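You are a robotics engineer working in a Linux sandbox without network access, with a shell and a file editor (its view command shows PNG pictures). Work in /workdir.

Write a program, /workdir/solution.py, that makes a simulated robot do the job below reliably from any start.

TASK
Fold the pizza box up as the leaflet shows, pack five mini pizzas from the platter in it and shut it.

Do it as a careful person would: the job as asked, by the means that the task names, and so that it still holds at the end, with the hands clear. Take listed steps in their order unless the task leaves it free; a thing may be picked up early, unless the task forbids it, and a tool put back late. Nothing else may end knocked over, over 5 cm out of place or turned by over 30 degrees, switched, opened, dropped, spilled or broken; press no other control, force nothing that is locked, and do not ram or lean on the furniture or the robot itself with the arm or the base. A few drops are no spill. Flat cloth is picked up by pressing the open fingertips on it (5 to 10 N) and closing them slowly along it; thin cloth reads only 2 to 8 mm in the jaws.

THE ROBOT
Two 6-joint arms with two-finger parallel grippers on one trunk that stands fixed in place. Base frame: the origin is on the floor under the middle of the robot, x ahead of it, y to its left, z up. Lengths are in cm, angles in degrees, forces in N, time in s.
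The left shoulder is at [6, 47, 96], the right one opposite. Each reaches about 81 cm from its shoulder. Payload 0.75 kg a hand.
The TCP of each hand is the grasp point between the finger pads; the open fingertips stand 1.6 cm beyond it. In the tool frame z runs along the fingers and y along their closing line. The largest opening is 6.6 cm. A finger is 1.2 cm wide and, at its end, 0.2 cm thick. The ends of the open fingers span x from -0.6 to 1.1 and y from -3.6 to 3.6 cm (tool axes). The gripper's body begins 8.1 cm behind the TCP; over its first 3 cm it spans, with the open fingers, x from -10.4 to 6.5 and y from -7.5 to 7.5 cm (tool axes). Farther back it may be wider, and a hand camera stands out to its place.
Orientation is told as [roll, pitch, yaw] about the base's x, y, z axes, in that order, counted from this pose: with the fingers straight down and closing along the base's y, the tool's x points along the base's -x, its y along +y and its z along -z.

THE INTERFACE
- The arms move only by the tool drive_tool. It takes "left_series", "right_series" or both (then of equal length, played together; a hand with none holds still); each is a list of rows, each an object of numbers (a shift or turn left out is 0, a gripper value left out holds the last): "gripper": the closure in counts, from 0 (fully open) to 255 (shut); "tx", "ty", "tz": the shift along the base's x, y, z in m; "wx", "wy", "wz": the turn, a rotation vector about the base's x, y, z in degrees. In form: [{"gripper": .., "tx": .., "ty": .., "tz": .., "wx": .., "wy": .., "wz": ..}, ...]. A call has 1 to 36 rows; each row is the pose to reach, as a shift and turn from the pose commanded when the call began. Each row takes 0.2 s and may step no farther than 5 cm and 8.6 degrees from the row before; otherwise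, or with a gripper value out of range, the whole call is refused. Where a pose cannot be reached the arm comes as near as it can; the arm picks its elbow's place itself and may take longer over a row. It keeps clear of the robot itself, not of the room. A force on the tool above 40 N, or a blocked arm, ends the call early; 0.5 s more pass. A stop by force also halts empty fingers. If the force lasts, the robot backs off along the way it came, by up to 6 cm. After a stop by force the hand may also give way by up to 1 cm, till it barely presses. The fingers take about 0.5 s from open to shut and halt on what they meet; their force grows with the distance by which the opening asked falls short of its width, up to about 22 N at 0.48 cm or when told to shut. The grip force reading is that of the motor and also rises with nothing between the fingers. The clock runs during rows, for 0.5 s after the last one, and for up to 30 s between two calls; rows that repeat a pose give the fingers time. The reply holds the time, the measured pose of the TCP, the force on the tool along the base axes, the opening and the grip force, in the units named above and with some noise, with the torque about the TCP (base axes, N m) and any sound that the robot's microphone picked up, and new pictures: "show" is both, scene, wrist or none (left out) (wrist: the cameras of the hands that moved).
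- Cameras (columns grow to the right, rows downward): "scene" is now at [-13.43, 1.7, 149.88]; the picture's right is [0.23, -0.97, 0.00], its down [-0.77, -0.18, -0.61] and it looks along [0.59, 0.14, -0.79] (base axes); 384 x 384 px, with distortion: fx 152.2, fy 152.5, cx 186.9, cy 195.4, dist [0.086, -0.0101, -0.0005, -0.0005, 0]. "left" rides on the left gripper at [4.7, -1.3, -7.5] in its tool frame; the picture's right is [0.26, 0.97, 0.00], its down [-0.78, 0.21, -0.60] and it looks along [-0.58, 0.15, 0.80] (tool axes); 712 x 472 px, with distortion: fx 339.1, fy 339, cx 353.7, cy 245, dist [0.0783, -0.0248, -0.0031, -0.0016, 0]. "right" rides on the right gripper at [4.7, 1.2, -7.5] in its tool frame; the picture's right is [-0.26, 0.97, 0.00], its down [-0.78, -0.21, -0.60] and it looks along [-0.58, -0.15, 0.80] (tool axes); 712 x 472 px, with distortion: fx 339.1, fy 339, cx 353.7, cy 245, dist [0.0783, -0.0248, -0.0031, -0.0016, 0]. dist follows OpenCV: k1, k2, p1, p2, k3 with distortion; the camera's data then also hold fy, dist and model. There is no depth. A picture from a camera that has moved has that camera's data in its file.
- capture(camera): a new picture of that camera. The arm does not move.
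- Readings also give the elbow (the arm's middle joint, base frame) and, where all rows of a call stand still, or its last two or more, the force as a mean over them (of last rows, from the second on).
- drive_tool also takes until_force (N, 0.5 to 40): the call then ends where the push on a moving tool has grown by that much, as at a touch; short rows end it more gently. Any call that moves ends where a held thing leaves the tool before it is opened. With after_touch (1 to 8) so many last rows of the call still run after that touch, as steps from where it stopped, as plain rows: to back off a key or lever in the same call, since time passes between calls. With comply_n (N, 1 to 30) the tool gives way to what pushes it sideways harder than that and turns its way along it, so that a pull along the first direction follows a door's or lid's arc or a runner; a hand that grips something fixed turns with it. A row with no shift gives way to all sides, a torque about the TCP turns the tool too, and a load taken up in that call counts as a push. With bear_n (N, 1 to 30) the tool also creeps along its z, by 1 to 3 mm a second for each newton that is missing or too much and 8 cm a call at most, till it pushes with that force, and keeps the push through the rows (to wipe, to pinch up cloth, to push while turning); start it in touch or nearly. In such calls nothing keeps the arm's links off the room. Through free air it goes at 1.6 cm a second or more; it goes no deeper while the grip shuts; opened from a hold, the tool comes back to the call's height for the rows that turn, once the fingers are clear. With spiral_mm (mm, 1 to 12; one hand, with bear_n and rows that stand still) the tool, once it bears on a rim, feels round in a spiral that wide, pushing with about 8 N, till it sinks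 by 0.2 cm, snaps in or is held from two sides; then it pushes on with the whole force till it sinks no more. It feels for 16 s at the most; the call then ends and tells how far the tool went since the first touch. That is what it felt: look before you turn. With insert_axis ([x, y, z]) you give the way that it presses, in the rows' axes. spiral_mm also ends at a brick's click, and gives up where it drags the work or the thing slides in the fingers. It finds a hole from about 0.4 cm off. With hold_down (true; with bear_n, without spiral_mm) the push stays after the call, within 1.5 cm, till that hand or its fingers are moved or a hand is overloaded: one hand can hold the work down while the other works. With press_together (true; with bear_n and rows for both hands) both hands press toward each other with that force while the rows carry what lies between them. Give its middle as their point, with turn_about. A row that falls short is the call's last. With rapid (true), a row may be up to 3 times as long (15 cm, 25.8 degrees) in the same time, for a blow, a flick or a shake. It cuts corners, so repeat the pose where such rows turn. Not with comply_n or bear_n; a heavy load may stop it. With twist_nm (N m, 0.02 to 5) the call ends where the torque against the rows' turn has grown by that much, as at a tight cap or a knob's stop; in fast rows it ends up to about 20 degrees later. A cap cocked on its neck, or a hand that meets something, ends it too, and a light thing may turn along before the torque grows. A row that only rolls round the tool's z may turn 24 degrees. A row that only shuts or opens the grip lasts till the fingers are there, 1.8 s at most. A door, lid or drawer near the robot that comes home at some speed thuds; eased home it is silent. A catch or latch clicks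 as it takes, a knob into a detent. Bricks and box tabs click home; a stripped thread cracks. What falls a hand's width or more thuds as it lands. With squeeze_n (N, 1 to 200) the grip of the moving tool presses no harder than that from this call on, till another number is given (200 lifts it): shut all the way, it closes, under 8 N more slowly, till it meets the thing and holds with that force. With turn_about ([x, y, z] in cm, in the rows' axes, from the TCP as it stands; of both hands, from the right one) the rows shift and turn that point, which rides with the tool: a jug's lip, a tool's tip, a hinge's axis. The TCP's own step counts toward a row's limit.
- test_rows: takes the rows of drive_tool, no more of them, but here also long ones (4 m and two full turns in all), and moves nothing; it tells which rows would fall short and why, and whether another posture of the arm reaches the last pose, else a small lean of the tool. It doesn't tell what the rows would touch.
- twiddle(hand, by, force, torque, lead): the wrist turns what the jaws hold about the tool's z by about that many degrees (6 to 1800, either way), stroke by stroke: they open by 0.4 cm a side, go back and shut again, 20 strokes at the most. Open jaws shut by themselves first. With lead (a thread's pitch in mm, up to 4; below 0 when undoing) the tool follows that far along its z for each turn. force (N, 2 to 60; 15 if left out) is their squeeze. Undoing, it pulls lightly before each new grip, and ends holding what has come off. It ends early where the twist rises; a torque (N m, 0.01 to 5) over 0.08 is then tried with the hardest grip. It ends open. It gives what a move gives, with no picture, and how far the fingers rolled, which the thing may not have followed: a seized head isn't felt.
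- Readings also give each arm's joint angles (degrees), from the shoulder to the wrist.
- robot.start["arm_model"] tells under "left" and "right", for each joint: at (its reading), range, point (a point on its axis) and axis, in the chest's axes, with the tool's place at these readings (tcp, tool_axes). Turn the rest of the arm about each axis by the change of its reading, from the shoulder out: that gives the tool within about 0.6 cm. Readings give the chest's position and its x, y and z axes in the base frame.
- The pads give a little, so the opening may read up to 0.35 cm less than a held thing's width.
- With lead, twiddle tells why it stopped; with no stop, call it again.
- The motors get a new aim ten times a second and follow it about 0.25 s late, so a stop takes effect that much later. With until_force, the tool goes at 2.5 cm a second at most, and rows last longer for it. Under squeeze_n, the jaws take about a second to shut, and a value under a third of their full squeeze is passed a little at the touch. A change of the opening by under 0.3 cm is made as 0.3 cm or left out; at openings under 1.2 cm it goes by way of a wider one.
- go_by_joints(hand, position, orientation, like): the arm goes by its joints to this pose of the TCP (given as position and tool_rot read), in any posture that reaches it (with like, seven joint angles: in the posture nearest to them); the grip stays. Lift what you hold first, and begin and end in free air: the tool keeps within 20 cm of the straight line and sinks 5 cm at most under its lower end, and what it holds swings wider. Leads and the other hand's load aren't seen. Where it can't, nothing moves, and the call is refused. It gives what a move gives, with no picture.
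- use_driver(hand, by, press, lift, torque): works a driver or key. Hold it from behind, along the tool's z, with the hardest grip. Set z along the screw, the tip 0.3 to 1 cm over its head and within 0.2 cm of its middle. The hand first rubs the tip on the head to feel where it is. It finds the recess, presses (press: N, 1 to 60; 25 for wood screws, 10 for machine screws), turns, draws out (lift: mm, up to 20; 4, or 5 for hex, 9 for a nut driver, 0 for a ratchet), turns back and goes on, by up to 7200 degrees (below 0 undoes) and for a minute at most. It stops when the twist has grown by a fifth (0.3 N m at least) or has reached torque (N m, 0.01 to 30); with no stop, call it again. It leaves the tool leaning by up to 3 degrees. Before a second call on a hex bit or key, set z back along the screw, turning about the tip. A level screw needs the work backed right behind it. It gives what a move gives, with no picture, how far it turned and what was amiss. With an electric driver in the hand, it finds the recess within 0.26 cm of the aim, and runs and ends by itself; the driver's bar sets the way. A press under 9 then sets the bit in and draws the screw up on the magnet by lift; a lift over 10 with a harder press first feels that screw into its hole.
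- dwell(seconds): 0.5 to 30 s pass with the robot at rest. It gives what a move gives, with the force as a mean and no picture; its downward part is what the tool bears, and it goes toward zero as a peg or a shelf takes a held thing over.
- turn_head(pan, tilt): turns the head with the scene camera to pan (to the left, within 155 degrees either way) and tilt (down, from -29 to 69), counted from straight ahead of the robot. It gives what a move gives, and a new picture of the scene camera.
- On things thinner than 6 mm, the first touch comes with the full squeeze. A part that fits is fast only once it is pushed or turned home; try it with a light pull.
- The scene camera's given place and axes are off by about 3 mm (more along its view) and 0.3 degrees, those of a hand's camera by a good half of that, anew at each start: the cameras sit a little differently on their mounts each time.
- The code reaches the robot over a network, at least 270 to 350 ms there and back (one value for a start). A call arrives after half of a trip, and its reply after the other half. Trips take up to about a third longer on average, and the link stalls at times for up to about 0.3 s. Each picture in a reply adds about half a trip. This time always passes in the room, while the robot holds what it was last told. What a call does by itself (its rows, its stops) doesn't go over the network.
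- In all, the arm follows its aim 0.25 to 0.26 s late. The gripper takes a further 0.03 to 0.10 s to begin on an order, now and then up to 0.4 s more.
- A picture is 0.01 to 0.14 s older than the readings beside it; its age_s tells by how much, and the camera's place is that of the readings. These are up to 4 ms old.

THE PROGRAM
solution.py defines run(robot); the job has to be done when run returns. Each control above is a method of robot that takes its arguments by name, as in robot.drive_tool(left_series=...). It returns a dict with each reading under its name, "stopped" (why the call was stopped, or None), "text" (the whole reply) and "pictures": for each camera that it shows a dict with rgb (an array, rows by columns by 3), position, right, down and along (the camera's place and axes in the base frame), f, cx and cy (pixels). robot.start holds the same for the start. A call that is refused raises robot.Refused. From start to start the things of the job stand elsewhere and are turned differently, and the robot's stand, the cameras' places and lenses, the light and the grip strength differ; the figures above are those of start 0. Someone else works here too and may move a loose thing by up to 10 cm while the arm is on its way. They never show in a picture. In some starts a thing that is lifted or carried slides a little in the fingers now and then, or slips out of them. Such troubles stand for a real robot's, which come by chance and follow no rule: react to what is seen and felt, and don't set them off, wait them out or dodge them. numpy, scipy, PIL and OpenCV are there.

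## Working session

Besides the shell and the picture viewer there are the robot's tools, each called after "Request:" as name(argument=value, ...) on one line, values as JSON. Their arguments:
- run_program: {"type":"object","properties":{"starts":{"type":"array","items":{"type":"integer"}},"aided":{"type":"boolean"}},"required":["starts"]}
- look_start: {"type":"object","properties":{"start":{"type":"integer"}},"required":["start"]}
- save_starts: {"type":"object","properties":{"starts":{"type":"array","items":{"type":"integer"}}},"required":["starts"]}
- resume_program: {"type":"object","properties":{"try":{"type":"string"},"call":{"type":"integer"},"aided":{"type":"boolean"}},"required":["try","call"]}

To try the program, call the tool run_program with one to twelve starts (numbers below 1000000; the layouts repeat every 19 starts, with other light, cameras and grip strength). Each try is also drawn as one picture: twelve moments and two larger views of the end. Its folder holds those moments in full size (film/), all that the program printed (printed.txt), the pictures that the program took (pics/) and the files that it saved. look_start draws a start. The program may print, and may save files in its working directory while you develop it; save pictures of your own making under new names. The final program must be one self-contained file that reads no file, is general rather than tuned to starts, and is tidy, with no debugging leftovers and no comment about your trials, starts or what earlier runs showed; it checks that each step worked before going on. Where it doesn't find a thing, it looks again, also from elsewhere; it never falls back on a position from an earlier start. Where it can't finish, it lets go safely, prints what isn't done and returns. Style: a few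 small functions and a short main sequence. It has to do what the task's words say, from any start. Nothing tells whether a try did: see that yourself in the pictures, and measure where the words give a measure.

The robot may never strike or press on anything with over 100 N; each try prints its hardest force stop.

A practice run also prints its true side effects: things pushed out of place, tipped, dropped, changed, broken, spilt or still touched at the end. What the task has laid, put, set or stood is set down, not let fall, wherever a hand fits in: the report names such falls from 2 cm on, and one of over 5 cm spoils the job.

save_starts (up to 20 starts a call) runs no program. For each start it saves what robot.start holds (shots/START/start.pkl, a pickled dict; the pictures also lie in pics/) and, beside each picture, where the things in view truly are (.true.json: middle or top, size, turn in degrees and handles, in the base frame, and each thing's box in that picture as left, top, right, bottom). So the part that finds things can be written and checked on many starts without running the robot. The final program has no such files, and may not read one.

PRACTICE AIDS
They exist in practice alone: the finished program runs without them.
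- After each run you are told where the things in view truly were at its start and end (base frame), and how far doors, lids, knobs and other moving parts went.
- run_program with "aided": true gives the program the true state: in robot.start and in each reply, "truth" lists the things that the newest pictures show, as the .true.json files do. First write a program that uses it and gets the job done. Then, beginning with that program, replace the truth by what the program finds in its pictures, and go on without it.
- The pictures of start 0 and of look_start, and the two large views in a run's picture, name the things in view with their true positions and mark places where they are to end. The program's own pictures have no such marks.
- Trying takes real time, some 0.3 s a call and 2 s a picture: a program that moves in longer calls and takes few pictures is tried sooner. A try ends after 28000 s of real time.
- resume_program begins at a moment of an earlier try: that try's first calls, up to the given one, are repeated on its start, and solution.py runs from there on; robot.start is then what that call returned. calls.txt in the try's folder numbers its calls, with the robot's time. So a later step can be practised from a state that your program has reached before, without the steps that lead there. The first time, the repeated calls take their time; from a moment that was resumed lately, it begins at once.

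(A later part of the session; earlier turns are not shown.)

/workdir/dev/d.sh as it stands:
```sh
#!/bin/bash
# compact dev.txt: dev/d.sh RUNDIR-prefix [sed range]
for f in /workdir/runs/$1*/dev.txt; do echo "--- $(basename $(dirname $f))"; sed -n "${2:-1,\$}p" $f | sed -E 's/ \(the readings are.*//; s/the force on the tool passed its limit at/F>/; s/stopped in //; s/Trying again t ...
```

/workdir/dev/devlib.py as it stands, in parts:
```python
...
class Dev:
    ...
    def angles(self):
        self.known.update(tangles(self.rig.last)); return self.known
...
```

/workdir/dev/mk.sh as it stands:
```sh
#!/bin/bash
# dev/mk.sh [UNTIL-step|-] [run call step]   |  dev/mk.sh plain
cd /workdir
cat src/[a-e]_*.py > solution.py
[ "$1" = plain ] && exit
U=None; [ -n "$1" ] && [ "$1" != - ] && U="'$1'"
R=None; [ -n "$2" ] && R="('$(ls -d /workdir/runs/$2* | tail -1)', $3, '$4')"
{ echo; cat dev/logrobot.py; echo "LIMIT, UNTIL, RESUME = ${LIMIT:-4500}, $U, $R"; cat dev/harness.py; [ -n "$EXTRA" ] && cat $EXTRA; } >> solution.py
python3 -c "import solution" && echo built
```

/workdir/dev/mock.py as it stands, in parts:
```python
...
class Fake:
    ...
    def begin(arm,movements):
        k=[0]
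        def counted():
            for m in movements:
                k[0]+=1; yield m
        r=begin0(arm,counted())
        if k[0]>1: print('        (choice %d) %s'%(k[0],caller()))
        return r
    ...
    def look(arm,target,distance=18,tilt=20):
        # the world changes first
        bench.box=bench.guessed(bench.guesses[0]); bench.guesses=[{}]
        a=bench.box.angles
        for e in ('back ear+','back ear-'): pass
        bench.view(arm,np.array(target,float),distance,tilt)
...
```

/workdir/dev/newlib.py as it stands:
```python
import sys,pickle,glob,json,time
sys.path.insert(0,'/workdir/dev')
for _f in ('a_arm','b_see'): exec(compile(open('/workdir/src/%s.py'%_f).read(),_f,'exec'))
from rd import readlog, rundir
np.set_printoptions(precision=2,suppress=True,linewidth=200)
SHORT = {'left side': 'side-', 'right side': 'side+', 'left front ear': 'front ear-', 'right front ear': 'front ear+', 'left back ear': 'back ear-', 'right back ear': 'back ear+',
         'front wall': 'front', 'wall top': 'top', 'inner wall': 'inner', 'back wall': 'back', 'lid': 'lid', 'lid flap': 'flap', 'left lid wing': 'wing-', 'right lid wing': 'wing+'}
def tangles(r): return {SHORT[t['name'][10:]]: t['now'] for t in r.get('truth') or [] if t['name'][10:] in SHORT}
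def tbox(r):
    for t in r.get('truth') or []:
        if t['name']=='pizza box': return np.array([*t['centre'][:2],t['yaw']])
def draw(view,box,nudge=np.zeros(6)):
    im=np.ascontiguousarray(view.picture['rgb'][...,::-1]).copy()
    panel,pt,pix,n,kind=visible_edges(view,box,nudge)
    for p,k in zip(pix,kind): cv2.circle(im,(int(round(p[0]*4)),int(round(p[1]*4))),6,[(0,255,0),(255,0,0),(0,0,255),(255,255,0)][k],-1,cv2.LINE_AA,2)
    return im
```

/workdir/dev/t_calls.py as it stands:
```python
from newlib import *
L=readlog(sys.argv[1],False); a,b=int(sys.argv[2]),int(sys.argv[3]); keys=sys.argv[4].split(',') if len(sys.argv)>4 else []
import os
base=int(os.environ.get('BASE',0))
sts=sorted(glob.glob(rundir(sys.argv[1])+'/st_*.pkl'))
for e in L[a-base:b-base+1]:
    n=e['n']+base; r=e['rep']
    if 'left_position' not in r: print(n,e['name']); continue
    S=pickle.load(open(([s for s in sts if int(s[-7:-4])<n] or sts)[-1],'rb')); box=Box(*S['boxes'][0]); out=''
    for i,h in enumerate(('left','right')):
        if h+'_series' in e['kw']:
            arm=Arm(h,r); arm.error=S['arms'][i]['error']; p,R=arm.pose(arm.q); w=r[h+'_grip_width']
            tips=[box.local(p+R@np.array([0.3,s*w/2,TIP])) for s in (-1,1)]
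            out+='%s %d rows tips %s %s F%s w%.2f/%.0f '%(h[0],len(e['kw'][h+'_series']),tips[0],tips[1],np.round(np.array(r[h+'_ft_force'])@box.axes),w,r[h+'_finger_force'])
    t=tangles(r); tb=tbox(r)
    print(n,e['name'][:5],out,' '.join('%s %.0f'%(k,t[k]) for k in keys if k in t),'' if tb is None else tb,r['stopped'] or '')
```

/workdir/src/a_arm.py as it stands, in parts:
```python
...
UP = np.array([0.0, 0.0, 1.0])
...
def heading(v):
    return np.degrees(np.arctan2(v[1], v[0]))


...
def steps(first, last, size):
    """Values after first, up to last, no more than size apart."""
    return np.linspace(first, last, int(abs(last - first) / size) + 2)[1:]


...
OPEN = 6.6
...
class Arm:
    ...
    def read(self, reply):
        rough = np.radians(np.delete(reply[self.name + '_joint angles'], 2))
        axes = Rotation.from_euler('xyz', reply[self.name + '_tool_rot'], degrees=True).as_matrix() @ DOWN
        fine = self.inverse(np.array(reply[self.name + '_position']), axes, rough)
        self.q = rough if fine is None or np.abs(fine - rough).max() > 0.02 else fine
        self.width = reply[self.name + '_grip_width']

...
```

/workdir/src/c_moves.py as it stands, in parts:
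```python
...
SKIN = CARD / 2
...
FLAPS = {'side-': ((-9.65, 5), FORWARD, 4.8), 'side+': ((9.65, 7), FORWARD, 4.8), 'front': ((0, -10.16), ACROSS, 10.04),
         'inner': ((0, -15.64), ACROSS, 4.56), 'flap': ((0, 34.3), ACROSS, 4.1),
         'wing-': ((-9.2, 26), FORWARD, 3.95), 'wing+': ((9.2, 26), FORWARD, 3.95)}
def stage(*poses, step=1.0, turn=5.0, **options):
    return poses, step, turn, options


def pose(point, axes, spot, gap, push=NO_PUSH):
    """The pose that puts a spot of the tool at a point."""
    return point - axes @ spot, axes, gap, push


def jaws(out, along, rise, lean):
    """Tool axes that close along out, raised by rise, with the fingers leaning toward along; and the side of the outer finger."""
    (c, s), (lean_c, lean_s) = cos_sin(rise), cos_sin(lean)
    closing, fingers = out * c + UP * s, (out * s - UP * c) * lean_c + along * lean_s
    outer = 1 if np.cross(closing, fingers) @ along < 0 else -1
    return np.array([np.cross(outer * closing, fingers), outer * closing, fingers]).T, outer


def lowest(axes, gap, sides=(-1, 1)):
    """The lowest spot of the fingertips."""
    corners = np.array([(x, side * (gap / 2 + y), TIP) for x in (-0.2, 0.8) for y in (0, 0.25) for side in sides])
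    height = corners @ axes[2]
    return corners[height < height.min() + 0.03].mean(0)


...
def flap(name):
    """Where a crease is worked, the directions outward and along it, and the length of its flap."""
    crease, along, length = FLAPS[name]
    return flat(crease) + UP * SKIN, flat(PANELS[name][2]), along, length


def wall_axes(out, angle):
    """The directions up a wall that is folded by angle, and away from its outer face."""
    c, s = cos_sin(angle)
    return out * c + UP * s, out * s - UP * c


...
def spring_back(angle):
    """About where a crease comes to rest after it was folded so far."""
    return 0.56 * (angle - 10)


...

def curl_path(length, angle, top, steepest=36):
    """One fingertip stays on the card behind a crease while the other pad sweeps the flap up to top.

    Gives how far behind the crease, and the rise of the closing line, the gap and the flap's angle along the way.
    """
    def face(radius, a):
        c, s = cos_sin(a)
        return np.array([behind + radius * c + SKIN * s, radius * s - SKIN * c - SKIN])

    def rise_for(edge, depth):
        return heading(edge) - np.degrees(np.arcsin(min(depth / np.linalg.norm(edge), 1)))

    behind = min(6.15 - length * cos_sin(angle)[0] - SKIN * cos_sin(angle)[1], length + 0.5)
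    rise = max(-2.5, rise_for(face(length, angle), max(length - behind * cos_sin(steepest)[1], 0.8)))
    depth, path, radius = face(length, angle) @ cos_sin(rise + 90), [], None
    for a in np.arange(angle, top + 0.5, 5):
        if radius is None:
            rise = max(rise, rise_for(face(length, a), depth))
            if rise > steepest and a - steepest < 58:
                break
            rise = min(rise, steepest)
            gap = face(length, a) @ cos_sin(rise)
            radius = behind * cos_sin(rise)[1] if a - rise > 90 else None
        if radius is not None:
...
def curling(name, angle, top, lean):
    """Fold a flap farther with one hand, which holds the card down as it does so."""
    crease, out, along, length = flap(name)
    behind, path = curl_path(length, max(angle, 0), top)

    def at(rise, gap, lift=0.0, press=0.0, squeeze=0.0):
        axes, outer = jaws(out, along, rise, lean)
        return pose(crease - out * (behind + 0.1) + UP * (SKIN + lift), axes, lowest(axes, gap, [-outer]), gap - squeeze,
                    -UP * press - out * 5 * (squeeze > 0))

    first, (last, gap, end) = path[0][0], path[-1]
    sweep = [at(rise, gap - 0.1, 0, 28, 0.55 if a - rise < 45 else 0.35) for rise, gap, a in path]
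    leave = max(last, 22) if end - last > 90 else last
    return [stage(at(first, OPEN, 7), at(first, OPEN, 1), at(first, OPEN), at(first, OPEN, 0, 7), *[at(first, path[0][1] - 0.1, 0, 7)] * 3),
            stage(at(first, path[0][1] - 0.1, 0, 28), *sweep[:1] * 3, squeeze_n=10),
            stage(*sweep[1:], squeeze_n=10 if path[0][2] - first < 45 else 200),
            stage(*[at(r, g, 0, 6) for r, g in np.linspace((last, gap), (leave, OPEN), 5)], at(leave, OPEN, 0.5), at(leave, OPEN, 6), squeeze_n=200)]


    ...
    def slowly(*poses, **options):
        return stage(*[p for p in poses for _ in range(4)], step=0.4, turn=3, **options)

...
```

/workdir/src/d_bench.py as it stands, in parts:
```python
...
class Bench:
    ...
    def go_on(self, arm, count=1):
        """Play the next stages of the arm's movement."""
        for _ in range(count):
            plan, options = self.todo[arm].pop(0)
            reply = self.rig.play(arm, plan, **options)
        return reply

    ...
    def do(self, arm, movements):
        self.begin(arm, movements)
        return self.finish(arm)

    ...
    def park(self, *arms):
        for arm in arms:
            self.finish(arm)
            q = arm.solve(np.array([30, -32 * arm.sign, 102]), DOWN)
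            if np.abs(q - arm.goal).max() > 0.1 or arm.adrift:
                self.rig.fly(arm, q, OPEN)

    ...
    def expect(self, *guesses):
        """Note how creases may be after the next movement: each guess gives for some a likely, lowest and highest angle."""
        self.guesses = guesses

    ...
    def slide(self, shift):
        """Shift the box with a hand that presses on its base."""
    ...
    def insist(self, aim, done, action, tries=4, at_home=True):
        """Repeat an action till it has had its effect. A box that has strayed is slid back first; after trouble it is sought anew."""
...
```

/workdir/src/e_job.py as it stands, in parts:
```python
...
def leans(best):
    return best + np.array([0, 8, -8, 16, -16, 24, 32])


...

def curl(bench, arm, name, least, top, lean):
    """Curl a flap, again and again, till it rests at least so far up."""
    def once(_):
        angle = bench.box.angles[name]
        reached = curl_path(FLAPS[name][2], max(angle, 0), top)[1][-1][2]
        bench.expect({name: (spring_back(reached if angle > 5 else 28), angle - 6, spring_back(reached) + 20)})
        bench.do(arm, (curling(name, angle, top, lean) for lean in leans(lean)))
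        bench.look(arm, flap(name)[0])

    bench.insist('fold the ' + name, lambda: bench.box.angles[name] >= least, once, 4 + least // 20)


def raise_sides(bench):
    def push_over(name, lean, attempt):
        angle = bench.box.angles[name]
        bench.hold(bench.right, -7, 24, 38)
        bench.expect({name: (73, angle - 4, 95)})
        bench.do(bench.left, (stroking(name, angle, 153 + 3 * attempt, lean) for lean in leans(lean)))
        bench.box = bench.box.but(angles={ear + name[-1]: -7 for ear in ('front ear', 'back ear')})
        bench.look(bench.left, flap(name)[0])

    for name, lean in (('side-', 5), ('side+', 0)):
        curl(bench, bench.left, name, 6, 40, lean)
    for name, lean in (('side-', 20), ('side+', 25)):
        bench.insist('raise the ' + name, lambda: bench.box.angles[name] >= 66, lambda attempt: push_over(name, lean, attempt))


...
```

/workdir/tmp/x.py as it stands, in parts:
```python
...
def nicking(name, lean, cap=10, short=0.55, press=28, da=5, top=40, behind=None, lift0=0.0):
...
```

Request:
resume_program(try="044_start2", call=62, aided=true)

```text
start 2: the program ran to its end; ended at 412 s after 89 calls; force stops 0; side effects: none; picture: runs/046_start2/film.png
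truly, at the start (base frame, cm): pizza box middle [36.3, 11.6, 74.1], turned -23.0 degrees; mini pizza middle [43.3, -40.2, 76.0], turned 39.0 degrees; pizza box inside top [36.4, 11.8, 74.3], turned -23.0 degrees; mini pizza middle [47.2, -31.7, 76.0], turned 109.0 degrees; mini pizza middle [41.8, -25.0, 76.0], turned -111.0 degrees; mini pizza middle [32.6, -26.9, 76.0], turned -41.0 degrees; mini pizza middle [37.9, -33.6, 76.0], turned 179.0 degrees; pizza box front wall middle [31.4, 0.1, 74.1], turned to -0.0 degrees (shut 90.0, open 0.0); pizza box wall top middle [30.3, -2.4, 74.1], turned to -0.0 degrees (shut 90.0, open 0.0); pizza box inner wall middle [29.2, -4.9, 74.1], turned to 0.0 degrees (shut 90.0, open 0.0); pizza box right front ear middle [42.4, -4.8, 74.1], turned to -0.0 degrees (shut 90.0, open 0.0); pizza box right side middle [47.4, 6.9, 74.1], turned to 0.0 degrees (shut 90.0, open 0.0); pizza box left side middle [25.2, 16.4, 74.1], turned to 0.0 degrees (shut 90.0, open 0.0); platter middle [41.2, -30.9, 74.6], turned 39.0 degrees; pizza box back wall middle [41.3, 23.2, 74.1], turned to -0.0 degrees (shut 90.0, open 0.0); pizza box right back ear middle [52.3, 18.4, 74.1], turned to 0.0 degrees (shut 90.0, open 0.0)
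truly, at the end (base frame, cm): pizza box middle [39.8, 6.2, 74.2], turned 1.0 degrees; mini pizza middle [43.3, -40.2, 76.0], turned 39.0 degrees; pizza box inside top [39.8, 6.4, 74.3], turned 1.0 degrees; mini pizza middle [47.2, -31.7, 76.0], turned 109.0 degrees; mini pizza middle [41.8, -25.0, 76.0], turned -111.0 degrees; mini pizza middle [32.6, -26.9, 76.0], turned -41.0 degrees; mini pizza middle [37.9, -33.6, 76.0], turned 179.0 degrees; pizza box left lid wing middle [28.1, 30.8, 74.4], turned to 8.6 degrees (shut 90.0, open 0.0); pizza box lid middle [39.2, 30.8, 74.1], turned to 0.0 degrees (shut 90.0, open 0.0); platter middle [41.2, -30.9, 74.6], turned 39.0 degrees; pizza box lid flap middle [38.9, 42.4, 74.5], turned to 8.8 degrees (shut 90.0, open 0.0); pizza box left back ear middle [27.5, 18.4, 74.2], turned to 0.1 degrees (shut 90.0, open 0.0); pizza box back wall middle [39.5, 18.8, 74.2], turned to -0.0 degrees (shut 90.0, open 0.0); pizza box right lid wing middle [50.3, 31.4, 74.2], turned to 0.2 degrees (shut 90.0, open 0.0); pizza box inner wall middle [40.3, -11.8, 74.2], turned to -0.0 degrees (shut 90.0, open 0.0); pizza box left front ear middle [28.1, -6.9, 74.2], turned to 0.0 degrees (shut 90.0, open 0.0)
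truly, parts that move: pizza box front wall turns from 90 (shut) to 0 (open) degrees: -0 at the start, -0 to -0 on the way, 0 at the end; pizza box wall top turns from 90 (shut) to 0 (open) degrees: -0 at the start, -0 to 0.1 on the way, 0.1 at the end; pizza box inner wall turns from 90 (shut) to 0 (open) degrees: 0 at the start, 0 to 0 on the way, -0 at the end; pizza box right front ear turns from 90 (shut) to 0 (open) degrees: -0 at the start, -0 to -0 on the way, 0 at the end; pizza box right side turns from 90 (shut) to 0 (open) degrees: 0 at the start, 0 to 28.1 on the way, 8.1 at the end; pizza box left side turns from 90 (shut) to 0 (open) degrees: 0 at the start, 0 to 0.8 on the way, 0.8 at the end; pizza box back wall turns from 90 (shut) to 0 (open) degrees: -0 at the start, -0.1 to -0 on the way, -0 at the end; pizza box right back ear turns from 90 (shut) to 0 (open) degrees: 0 at the start, 0 to 0 on the way, 0 at the end
END [39.8  6.2  1. ] wing- 9 lid 0 flap 9 be- 0 back -0 wing+ 0 inner -0 fe- 0
```

```bash
cd /workdir; dev/d.sh 046 | grep -v "^#"
```

```text
--- 046_start2
== nicks at #62
     | -1.89 .24 3.89 .09 f13 a1.8 F 6 18
     | -1.89 .24 3.89 .21 f12 a3.6 F 6 18
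     | -1.86 .24 3.88 .36 f12 a5.6 F 8 21
     | -1.89 .25 3.85 .53 f12 a8.0 F 8 23
wing- 0 da=2.2 top=9 cap=15 short=0.9  | -1.89 .24 3.88 -.04 f13 a0.0 rest 1
     | -1.93 .25 4.00 .08 f10 a2.3 F 7 22
     | -1.94 .25 4.00 .21 f10 a4.3 F 7 22
     | -1.96 .27 3.98 .37 f9 a6.4 F 8 23
     | -1.93 .27 3.97 .54 f10 a8.7 F 9 23
wing- 0 da=2.2 top=9 cap=10 short=0.9  | -1.95 .25 3.98 -.04 f10 a0.6 rest 1
wing- 0 da=4.5 top=9 cap=10 short=0.9  | -1.84 .26 4.03 -.02 f11 a0.6 | -1.82 .23 4.01 .51 f9 a8.6 rest 1
wing- 0 da=1 top=9 cap=10 short=0.9  | -1.84 .26 4.03 -.02 f10 a0.6 | -1.82 .25 4.02 .53 f10 a8.7 rest 1
wing- 0 cap=10 short=0.9 da=1.2 top=30  | -1.92 .25 3.98 -.04 f11 a0.6 | -1.86 .29 3.60 1.85 f8 a28.7 rest 9
wing+ -10 cap=10 short=0.9 da=1.2 top=30  | -2.01 .39 3.85 .14 f8 a0.0 | -1.90 .39 2.64 1.67 f0 a0.1 rest 0
wing+ -10 cap=13 short=0.9 da=1.2 top=30  | -1.82 .37 3.86 .13 f11 a0.1 | -1.73 .42 2.96 1.75 f0 a0.2 rest 0
side- 5 cap=10 short=0.9 da=1.2 top=30  | -1.18 .23 4.95 -.05 f10 a0.1 | -1.14 .32 3.53 1.98 f0 a0.1 rest 0
side- 5 cap=13 short=0.9 da=1.2 top=30  | -1.05 .25 4.81 -.04 f12 a0.0 | -1.01 .32 3.71 2.02 f0 a0.8 rest 1
side+ 0 cap=10 short=0.9 da=1.2 top=30  | -1.06 .27 4.78 -.00 f9 a0.0 | -1.01 .30 4.28 2.26 f9 a28.1 rest 8
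flap 0 cap=10 short=0.9 da=1.2 top=30  | -1.58 .28 4.48 .01 f10 a0.1 | -1.58 .34 3.69 1.94 f10 a28.1 rest 9
END [39.8  6.2  1. ] wing- 9 lid 0 flap 9 be- 0 back -0 wing+ 0 inner -0 fe- 0
```

```bash
cd /workdir
python3 - <<'EOF'
s=open('src/c_moves.py').read()
new='''def nicking(name, lean, squeeze):
    """Break the crease of a flap that lies flat: one fingertip holds the card down, the other pad lifts the edge by friction, slowly."""
    crease, out, along, length = flap(name)
    behind = 6.15 - length

    def at(a, press, short=0.0, gap=None, lift=0.0):
        edge = np.array([behind, -SKIN]) + np.dot((length, SKIN), wall_axes(np.array([1, 0, 0]), a))[::2]
        axes, outer = jaws(out, along, heading(edge), lean)
        gap = gap or np.linalg.norm(edge) - 0.1
        return pose(crease - out * (behind + 0.1) + UP * (SKIN + lift), axes, lowest(axes, gap, [-outer]), gap - short,
                    -UP * press - out * 5 * (short > 0))

    return [stage(*[at(0, 0, 0, OPEN, lift) for lift in (7, 1, 0)], at(0, 7, 0, OPEN), *[at(0, 7)] * 3),
            stage(at(0, 28), *[at(0, 28, 0.9)] * 3, squeeze_n=squeeze),
            stage(*[at(a, 28, 0.9) for a in (*steps(0, 18, 1), *steps(18, 40, 1.8))]),
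            stage(*[at(40, 6, 0, OPEN)] * 3, at(40, 0, 0, OPEN, 0.5), at(40, 0, 0, OPEN, 6), squeeze_n=200)]


def curl_path('''
s=s.replace('def curl_path(',new,1)
s=s.replace('for a in np.arange(angle, top + 0.5, 5):','for a in np.arange(angle, top + 0.5, 4):')
s=s.replace("0.55 if a - rise < 45 else 0.35","0.8 if a - rise < 45 else 0.35")
open('src/c_moves.py','w').write(s)
s=open('src/e_job.py').read()
new='''def nick(bench, arm, name, *also):
    """Leave a flat flap standing a little off the table; also names a crease that may share the bend."""
    def once(attempt):
        bench.begin(arm, (nicking(name, lean, (10, 12, 9)[attempt % 3]) for lean in (0, 4, -4, 10, -10)))
        bench.go_on(arm, 3)
        held = arm.width > arm.gap + 0.4
        bench.expect({name: (12, 7, 25) if held else (0, -3, 20), **{other: (3 * held, -2, 10) for other in also}})
        bench.look(arm, flap(name)[0])

    bench.insist('lift the edge of the ' + name, lambda: bench.box.angles[name] >= 6.5, once, 9)


def curl(bench, arm, name, least, top, lean):
    """Curl a flap, again and again, till it rests at least so far up."""
    def once(_):
        angle = bench.box.angles[name]
        rest = spring_back(curl_path(FLAPS[name][2], angle, top)[1][-1][2])
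        bench.expect({name: (rest, angle - 6, rest + 20)})
        bench.do(arm, (curling(name, angle, top, lean) for lean in leans(lean)))
        bench.look(arm, flap(name)[0])

    nick(bench, arm, name)
    bench.insist('fold the ' + name, lambda: bench.box.angles[name] >= least, once, 4 + least // 20)


'''
i,j=s.index('def curl('),s.index('def raise_sides')
s=s[:i]+new+s[j:]
s=s.replace('''    for name, lean in (('side-', 5), ('side+', 0)):
        curl(bench, bench.left, name, 6, 40, lean)
''','''    nick(bench, bench.right, 'inner', 'top')
    bench.park(bench.right)
    for name in ('side-', 'side+'):
        nick(bench, bench.left, name)
''')
open('src/e_job.py','w').write(s)
EOF
sed -n '/^def track/,/^def card_map/p' src/b_see.py; python3 dev/mock.py 12 2 13 2>&1 | tail -20; dev/mk.sh roll_front 043_start12 125 roll_front
```

```text
def track(view, box, unsure):
    """Refit the box in a hand camera's view; unsure gives the range of each crease that may have moved."""
    loose = {name: 1.5 for name, angle in box.angles.items() if angle and name not in unsure}
    fits = [Fit(view, box, (0.1, 0.05), (1.5, 5), {}, reaches, unsure) for reaches in ((12, 6, 4), (40, 24, 12, 6, 4))]
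    fit = max(fits, key=lambda f: f.count)
    box = fit.box
    for name, (low, high) in unsure.items():
        box = box.but(angles={name: scan_crease(view, box, name, low, high, fit.nudge)})
    return Fit(view, box, (0.1, 0.05), (0.5, 2), {**loose, **dict.fromkeys(unsure, 5.0)}, (6, 4, 4))


def card_map(view):
start 12
TROUBLE 12 raise_sides could not lift the edge of the inner
start 2
TROUBLE 2 raise_sides could not lift the edge of the inner
start 13
        (choice 3) lay_out/take_shots
        (choice 2) lay_out/take_shots
        (choice 3) nudge_home/swing
TROUBLE 13 raise_sides could not lift the edge of the inner
built
```

Request:
resume_program(try="043_start12", call=125, aided=true)

```text
start 12: the program ran to its end; ended at 656 s after 98 calls; force stops 0; side effects: none; picture: runs/047_start12/film.png
truly, at the start (base frame, cm): pizza box middle [40.1, 6.6, 74.1], turned -1.0 degrees; mini pizza middle [35.9, -25.5, 76.0], turned -84.0 degrees; pizza box inside top [40.1, 6.8, 74.3], turned -1.0 degrees; mini pizza middle [43.7, -29.0, 76.0], turned 136.0 degrees; mini pizza middle [28.6, -31.5, 76.0], turned -14.0 degrees; mini pizza middle [44.2, -38.4, 76.0], turned 66.0 degrees; mini pizza middle [36.4, -35.0, 76.0], turned -154.0 degrees; pizza box left front ear middle [27.9, -5.9, 74.1], turned to -0.0 degrees (shut 90.0, open 0.0); pizza box left side middle [28.1, 6.8, 74.1], turned to 0.0 degrees (shut 90.0, open 0.0); pizza box front wall middle [39.9, -6.0, 74.1], turned to -0.0 degrees (shut 90.0, open 0.0); pizza box wall top middle [39.9, -8.7, 74.1], turned to -0.0 degrees (shut 90.0, open 0.0); pizza box inner wall middle [39.9, -11.4, 74.1], turned to 0.0 degrees (shut 90.0, open 0.0); pizza box left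 back ear middle [28.3, 19.3, 74.1], turned to 0.0 degrees (shut 90.0, open 0.0); pizza box right front ear middle [52.0, -6.3, 74.1], turned to -0.0 degrees (shut 90.0, open 0.0); pizza box back wall middle [40.3, 19.2, 74.1], turned to -0.0 degrees (shut 90.0, open 0.0); pizza box right side middle [52.2, 6.4, 74.1], turned to 0.0 degrees (shut 90.0, open 0.0)
truly, at the end (base frame, cm): pizza box middle [42.0, 6.4, 74.2], turned 0.0 degrees; mini pizza middle [35.9, -25.5, 76.0], turned -84.0 degrees; pizza box inside top [42.0, 6.6, 74.3], turned 0.0 degrees; mini pizza middle [43.7, -29.0, 76.0], turned 136.0 degrees; mini pizza middle [28.6, -31.5, 76.0], turned -14.0 degrees; mini pizza middle [44.2, -38.4, 76.0], turned 66.0 degrees; mini pizza middle [36.4, -35.0, 76.0], turned -154.0 degrees; platter middle [38.1, -31.1, 74.6], turned 66.0 degrees; pizza box left lid wing middle [30.8, 31.3, 74.2], turned to 0.1 degrees (shut 90.0, open 0.0); pizza box left back ear middle [34.3, 16.2, 77.1], turned to 90.2 degrees (shut 90.0, open 0.0); pizza box lid middle [41.9, 31.0, 74.1], turned to 0.0 degrees (shut 90.0, open 0.0); pizza box lid flap middle [41.9, 42.6, 74.2], turned to 0.0 degrees (shut 90.0, open 0.0); pizza box back wall middle [42.0, 19.0, 74.1], turned to -0.0 degrees (shut 90.0, open 0.0); pizza box right back ear middle [50.0, 16.1, 77.4], turned to 92.7 degrees (shut 90.0, open 0.0); pizza box inner wall middle [42.0, -8.2, 78.1], turned to 57.7 degrees (shut 90.0, open 0.0); pizza box right lid wing middle [53.0, 31.4, 74.2], turned to 0.1 degrees (shut 90.0, open 0.0)
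truly, parts that move: pizza box left front ear turns from 90 (shut) to 0 (open) degrees: -0 at the start, -21.4 to 142.6 on the way, 74.1 at the end; pizza box left side turns from 90 (shut) to 0 (open) degrees: 0 at the start, 0 to 145.3 on the way, 75.4 at the end; pizza box front wall turns from 90 (shut) to 0 (open) degrees: -0 at the start, -0 to 90.5 on the way, 14.1 at the end; pizza box wall top turns from 90 (shut) to 0 (open) degrees: -0 at the start, -1.1 to 71.8 on the way, 35.3 at the end; pizza box inner wall turns from 90 (shut) to 0 (open) degrees: 0 at the start, -0.9 to 119.3 on the way, 57.7 at the end; pizza box left back ear turns from 90 (shut) to 0 (open) degrees: 0 at the start, -21.4 to 172 on the way, 90.2 at the end; pizza box right front ear turns from 90 (shut) to 0 (open) degrees: -0 at the start, -3.3 to 140.5 on the way, 72.8 at the end; pizza box back wall turns from 90 (shut) to 0 (open) degrees: -0 at the start, -0.5 to 0.1 on the way, -0 at the end
Stopped: could not roll the front wall. Not done: roll front.
END [42.   6.4  0. ] wing- 0 be- 90 lid 0 flap 0 back -0 be+ 93 inner 58 wing+ 0
```

```bash
cd /workdir; dev/d.sh 047; cd dev; BASE=125 python3 t_calls.py 047_start12 126 142 front top inner side- side+ "front ear-" "front ear+" 2>&1 | cut -c1-220
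```

```text
--- 047_start12
== roll_front at #125
#142 roll (40.9 5.9 -0) -.06 .40 .8 [40 .01][110 .53] | front 49/52 top 60/41 inner 40/62 side- 79/77 fe- 74/78 be- 95/90 side+ 75/77 fe+ 74/78
#158 roll (40.7 5.8 -1) -.04 .48 .9 [43 .01][112 .39] | front 50/52 top 48/40 inner 40/64 side- 80/78 fe- 74/78 be- 95/90 side+ 77/78 fe+ 74/79
  #168 row 4 (right hand): the held thing left the tool; the commanded pose is now the measured one
#181 roll (40.6 9.8 1) -.27 .09 .9 [19 .01][56 .00][3 .00][28 .02][63 .08][134 .55] | front 20/15 top 52/43 inner 38/53 side- 81/75 fe- 82/74 be- 95/9
#192 slide (41.6 6.0 1) -.38 -.10 -.1 [67 .08][96 .19][80 .23] | side- 81/75 fe- 82/74 be- 95/90 side+ 66/71
RETRY slide the box into place: the box is not where it was
#196 search (43.0 6.0 1) 1.00 -.10 -.1  | side- 81/75 be- 95/90
#200 move_box (42.0 6.8 1) -.01 .68 .0 [78 .13][96 .36] | side- 81/75 fe- 82/74 be- 95/90 side+ 66/71
#219 roll (42.0 6.8 0) -.01 .41 .5 [34 .01][88 .21][5 .00][87 .39] | front 19/14 top 46/35 inner 41/58 side- 73/75 fe- 74/74 be- 95/90 side+ 67/69 fe+
Stopped: could not roll the front wall. Not done: roll front.
END [42.   6.4  . ] wing- 0 be- 90 lid 0 flap 0 back -0 be+ 93 inner 58 wing+ 0
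126 drive l 8 rows tips [-0.05  4.72  8.39] [-0.05  4.72  8.39] F[ 1. -1. -4.] w0.00/18  front 40 [41.3  5.5  1. ] 
127 drive l 7 rows tips [7.91 4.31 7.98] [12.94  4.33  7.82] F[-7.  5. -0.] w5.03/0  front 40 [41.3  5.5  1. ] 
128 drive l 20 rows tips [9.49 4.03 1.38] [9.69 4.03 1.39] F[ 8. -5. -0.] w0.20/23  front 36 [41.1  5.3  0. ] 
129 drive r 12 rows tips [  0.55 -22.52   6.38] [  0.55 -18.58   8.37] F[0. 1. 3.] w4.41/0  front 36 [41.1  5.3  0. ] 
130 drive r 17 rows tips [  0.33 -15.     7.22] [  0.31 -11.1    9.19] F[-7. -6.  1.] w4.37/0  front 82 [41.1  5.4  0. ] 
131 drive r 12 rows tips [  0.36 -10.24   4.19] [ 0.33 -5.9   6.43] F[-4. -4.  8.] w4.88/2  front 90 [41.1  5.7 -1. ] 
132 drive l 9 rows tips [8.03 4.19 8.39] [13.06  4.22  8.24] F[ 0. -1. -4.] w5.03/0  front 90 [41.   5.7  0. ] 
133 drive l 9 rows tips [-12.89   3.92   7.93] [-7.86  3.91  8.1 ] F[ 5. -4. -3.] w5.03/0  front 90 [41.   5.7  0. ] 
134 drive l 20 rows tips [-9.8   4.09  1.3 ] [-9.6   4.08  1.29] F[-5.  6. 10.] w0.20/23  front 90 [41.   5.7  0. ] 
135 drive r 6 rows tips [  0.45 -10.35   1.97] [ 0.45 -6.73  2.94] F[-8. -4.  7.] w3.74/2  front 90 [41.   5.7  0. ] 
136 drive r 31 rows tips [ 0.47 -9.95  2.43] [ 0.48 -9.13  2.43] F[ 9. 10. -5.] w0.82/23  front 90 [41.   5.6 -1. ] 
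137 drive r 17 rows tips [  0.16 -10.19   0.88] [ 0.17 -9.25  0.88] F[ 2.  3. 10.] w0.94/6  front 90 [41.   5.5 -1. ] 
138 drive r 12 rows tips [  0.36 -11.04   8.29] [ 0.36 -8.    8.3 ] F[-0.  1. -4.] w3.04/0  front 52 [41.   5.5 -1. ] 
139 drive l 9 rows tips [-12.98   4.1    8.08] [-7.95  4.09  8.27] F[ 0. -1. -4.] w5.03/0  front 52 [41.   5.5 -1. ] 
140 drive l 19 rows tips [-10.88  23.01  26.2 ] [-10.72  29.6   26.23] F[-0.  0. -3.] w6.59/0  front 52 [41.   5.5 -1. ] 
141 drive r 9 rows tips [ -1.15 -12.48  17.6 ] [-6.32 -8.4  17.61] F[ 6.  9. -0.] w6.59/0  front 52 [41.   5.5 -1. ] 
142 drive r 1 rows tips [ -1.16 -12.53  17.59] [-6.33 -8.43 17.6 ] F[ 5.  7. -1.] w6.59/0  front 52 [41.   5.5 -1. ] 
```

```bash
cd /workdir/dev; cat t_calls.py | head -30; BASE=125 python3 t_calls.py 047_start12 128 138 "front,top,inner,side-,side+,front ear-,front ear+" 2>&1 | cut -c1-220; ls ../runs | tr '\n' ' '
```

```text
from newlib import *
L=readlog(sys.argv[1],False); a,b=int(sys.argv[2]),int(sys.argv[3]); keys=sys.argv[4].split(',') if len(sys.argv)>4 else []
import os
base=int(os.environ.get('BASE',0))
sts=sorted(glob.glob(rundir(sys.argv[1])+'/st_*.pkl'))
for e in L[a-base:b-base+1]:
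    n=e['n']+base; r=e['rep']
    if 'left_position' not in r: print(n,e['name']); continue
    S=pickle.load(open(([s for s in sts if int(s[-7:-4])<n] or sts)[-1],'rb')); box=Box(*S['boxes'][0]); out=''
    for i,h in enumerate(('left','right')):
        if h+'_series' in e['kw']:
            arm=Arm(h,r); arm.error=S['arms'][i]['error']; p,R=arm.pose(arm.q); w=r[h+'_grip_width']
            tips=[box.local(p+R@np.array([0.3,s*w/2,TIP])) for s in (-1,1)]
            out+='%s %d rows tips %s %s F%s w%.2f/%.0f '%(h[0],len(e['kw'][h+'_series']),tips[0],tips[1],np.round(np.array(r[h+'_ft_force'])@box.axes),w,r[h+'_finger_force'])
    t=tangles(r); tb=tbox(r)
    print(n,e['name'][:5],out,' '.join('%s %.0f'%(k,t[k]) for k in keys if k in t),'' if tb is None else tb,r['stopped'] or '')
128 drive l 20 rows tips [9.49 4.03 1.38] [9.69 4.03 1.39] F[ 8. -5. -0.] w0.20/23  front 36 top 1 inner 1 side+ 91 front ear- 74 front ear+ 87 [41.1  5.3  0. ] 
129 drive r 12 rows tips [  0.55 -22.52   6.38] [  0.55 -18.58   8.37] F[0. 1. 3.] w4.41/0  front 36 top 1 inner 1 side+ 91 front ear- 74 front ear+ 88 [41.1  5.3  0. ] 
130 drive r 17 rows tips [  0.33 -15.     7.22] [  0.31 -11.1    9.19] F[-7. -6.  1.] w4.37/0  front 82 top 4 inner 3 side+ 92 front ear- 87 front ear+ 89 [41.1  5.4  0. ] 
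131 drive r 12 rows tips [  0.36 -10.24   4.19] [ 0.33 -5.9   6.43] F[-4. -4.  8.] w4.88/2  front 90 top 60 inner 13 side- 77 side+ 92 front ear- 113 front ear+ 90 [41.1  5.7 -1. ] 
132 drive l 9 rows tips [8.03 4.19 8.39] [13.06  4.22  8.24] F[ 0. -1. -4.] w5.03/0  front 90 top 61 inner 13 side- 78 side+ 88 front ear- 114 front ear+ 90 [41.   5.7  0. ] 
133 drive l 9 rows tips [-12.89   3.92   7.93] [-7.86  3.91  8.1 ] F[ 5. -4. -3.] w5.03/0  front 90 top 62 inner 12 side- 78 side+ 88 front ear- 114 front ear+ 90 [41.   5.7  0. ] 
134 drive l 20 rows tips [-9.8   4.09  1.3 ] [-9.6   4.08  1.29] F[-5.  6. 10.] w0.20/23  front 90 top 64 inner 11 side- 92 side+ 88 front ear- 90 front ear+ 90 [41.   5.7  0. ] 
135 drive r 6 rows tips [  0.45 -10.35   1.97] [ 0.45 -6.73  2.94] F[-8. -4.  7.] w3.74/2  front 90 top 72 inner 64 side- 92 side+ 88 front ear- 90 front ear+ 90 [41.   5.7  0. ] 
136 drive r 31 rows tips [ 0.47 -9.95  2.43] [ 0.48 -9.13  2.43] F[ 9. 10. -5.] w0.82/23  front 90 top 61 inner 119 side- 92 side+ 88 front ear- 90 front ear+ 90 [41.   5.6 -1. ] 
137 drive r 17 rows tips [  0.16 -10.19   0.88] [ 0.17 -9.25  0.88] F[ 2.  3. 10.] w0.94/6  front 90 top 68 inner 112 side- 92 side+ 88 front ear- 90 front ear+ 90 [41.   5.5 -1. ] 
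138 drive r 12 rows tips [  0.36 -11.04   8.29] [ 0.36 -8.    8.3 ] F[-0.  1. -4.] w3.04/0  front 52 top 41 inner 63 side- 92 side+ 78 front ear- 89 front ear+ 78 [41.   5.5 -1. ] 
002_start1 003_start12 004_start12 005_start12 005_start15 006_start15 007_start15 008_start15 009_start15 010_start12 011_start12 012_start12 013_start12 014_start12 015_start12 016_start12 017_start12 018_start12 019_start12 020_start12 021_start12 022_start12 023_start12 024_start12 025_start12 026_start12 027_start12 028_start12 029_start12 030_start12 031_start12 032_start12 033_start12 034_start12 035_start12 036_start12 038_start12 038_start13 038_start2 038_start6 039_start12 039_start13 039_start2 040_start12 041_start12 042_start12 043_start12 043_start13 043_start2 043_start9 044_start13 044_start2 044_start6 045_start2 046_start2 047_start12 
```

```bash
cd /workdir; sed -n '1,75p' src/b_see.py
```

```text
# ---------------------------------------------------------------- the box

CARD = 0.3
TABLE = 74.0


def mirrored(points):
    return points + [(-u, v) for u, v in points[::-1]]


def make_panels():
    """name: (parent, a point of the crease, direction from the crease outward, outline), all in the flat blank."""
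    panels = {
        'base': (None, (0, 0), (0, 0), mirrored([(9.65, -10.16), (9.65, 10.16)])),
        'front': ('base', (0, -10.16), (0, -1), mirrored([(9.75, -14.96), (9.75, -10.16)])),
        'top': ('front', (0, -14.96), (0, -1), mirrored([(9.3, -15.64), (9.3, -14.96)])),
        'inner': ('top', (0, -15.64), (0, -1), mirrored([(9.2, -20.2), (9.3, -15.64)])),
        'back': ('base', (0, 10.16), (0, 1), mirrored([(9.65, 10.16), (9.65, 14.96)])),
        'lid': ('back', (0, 14.96), (0, 1), mirrored([(9.2, 14.96), (9.2, 34.3)])),
        'flap': ('lid', (0, 34.3), (0, 1), mirrored([(8.75, 34.3), (7.6, 38.4)]))}
    for s, k in ((-1, '-'), (1, '+')):
        for name, parent, crease, out, outline in (
                ('side', 'base', (9.65, 0), (1, 0), [(9.65, -9.83), (14.45, -9.83), (14.45, 9.83), (9.65, 9.83)]),
                ('front ear', 'side' + k, (0, -9.83), (0, -1), [(9.95, -15.75), (13.1, -15.75), (14.3, -13.95), (14.3, -9.83), (9.95, -9.83)]),
                ('back ear', 'side' + k, (0, 9.83), (0, 1), [(9.95, 9.83), (14.3, 9.83), (14.3, 13.5), (13.2, 15.35), (9.95, 15.35)]),
                ('wing', 'lid', (9.2, 26), (1, 0), [(9.2, 15.5), (10.4, 15.85), (11.5, 16.8), (12.4, 18.2), (13.15, 20.1), (13.15, 32.3), (9.2, 33.7)])):
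            panels[name + k] = (parent, (s * crease[0], crease[1]), (s * out[0], out[1]), [(s * u, v) for u, v in outline[::s]])
    return panels


PANELS = make_panels()
NAMES = list(PANELS)
OUTLINES = [np.array(panel[3], float) for panel in PANELS.values()]
EDGES = [np.roll(outline, -1, 0) - outline for outline in OUTLINES]
OUTWARD = [np.c_[e[:, 1], -e[:, 0]] / np.linalg.norm(e, axis=1, keepdims=True) for e in EDGES]


def make_samples():
    """Points on the panels' outlines and on the two slots: panel, u, v, outward u, outward v, is a slot."""
    samples = [(0, s * u, -9.55, 0, 1, 1) for s in (-1, 1) for u in np.linspace(3.8, 6.8, 8)]
    for i in range(len(NAMES)):
        for corner, edge, out in zip(OUTLINES[i], EDGES[i], OUTWARD[i]):
            count = max(1, round(np.linalg.norm(edge) / 0.6))
            samples += [(i, *(corner + edge * (k + 0.5) / count), *out, 0) for k in range(count)]
    return np.array(samples)


SAMPLES = make_samples()


def flat(v):
    return np.array([v[0], v[1], 0.0])


def family(names):
    """Indices of these panels and of all that hang on them."""
    names = set(names)
    for name, panel in PANELS.items():
        if panel[0] in names:
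            names.add(name)
    return [NAMES.index(name) for name in names]


class Box:
    """Where the box is and how far each crease is folded."""

    def __init__(self, place, yaw, angles=None):
        self.place, self.yaw = np.array(place, float), wrapped(yaw)
        self.angles = dict(dict.fromkeys(NAMES[1:], 0.0), **(angles or {}))
        self.axes = rz(np.radians(yaw))

    def but(self, shift=(0, 0), turn=0.0, angles=None):
        return Box(self.place + flat(shift), self.yaw + turn, {**self.angles, **(angles or {})})

    def world(self, p):
```

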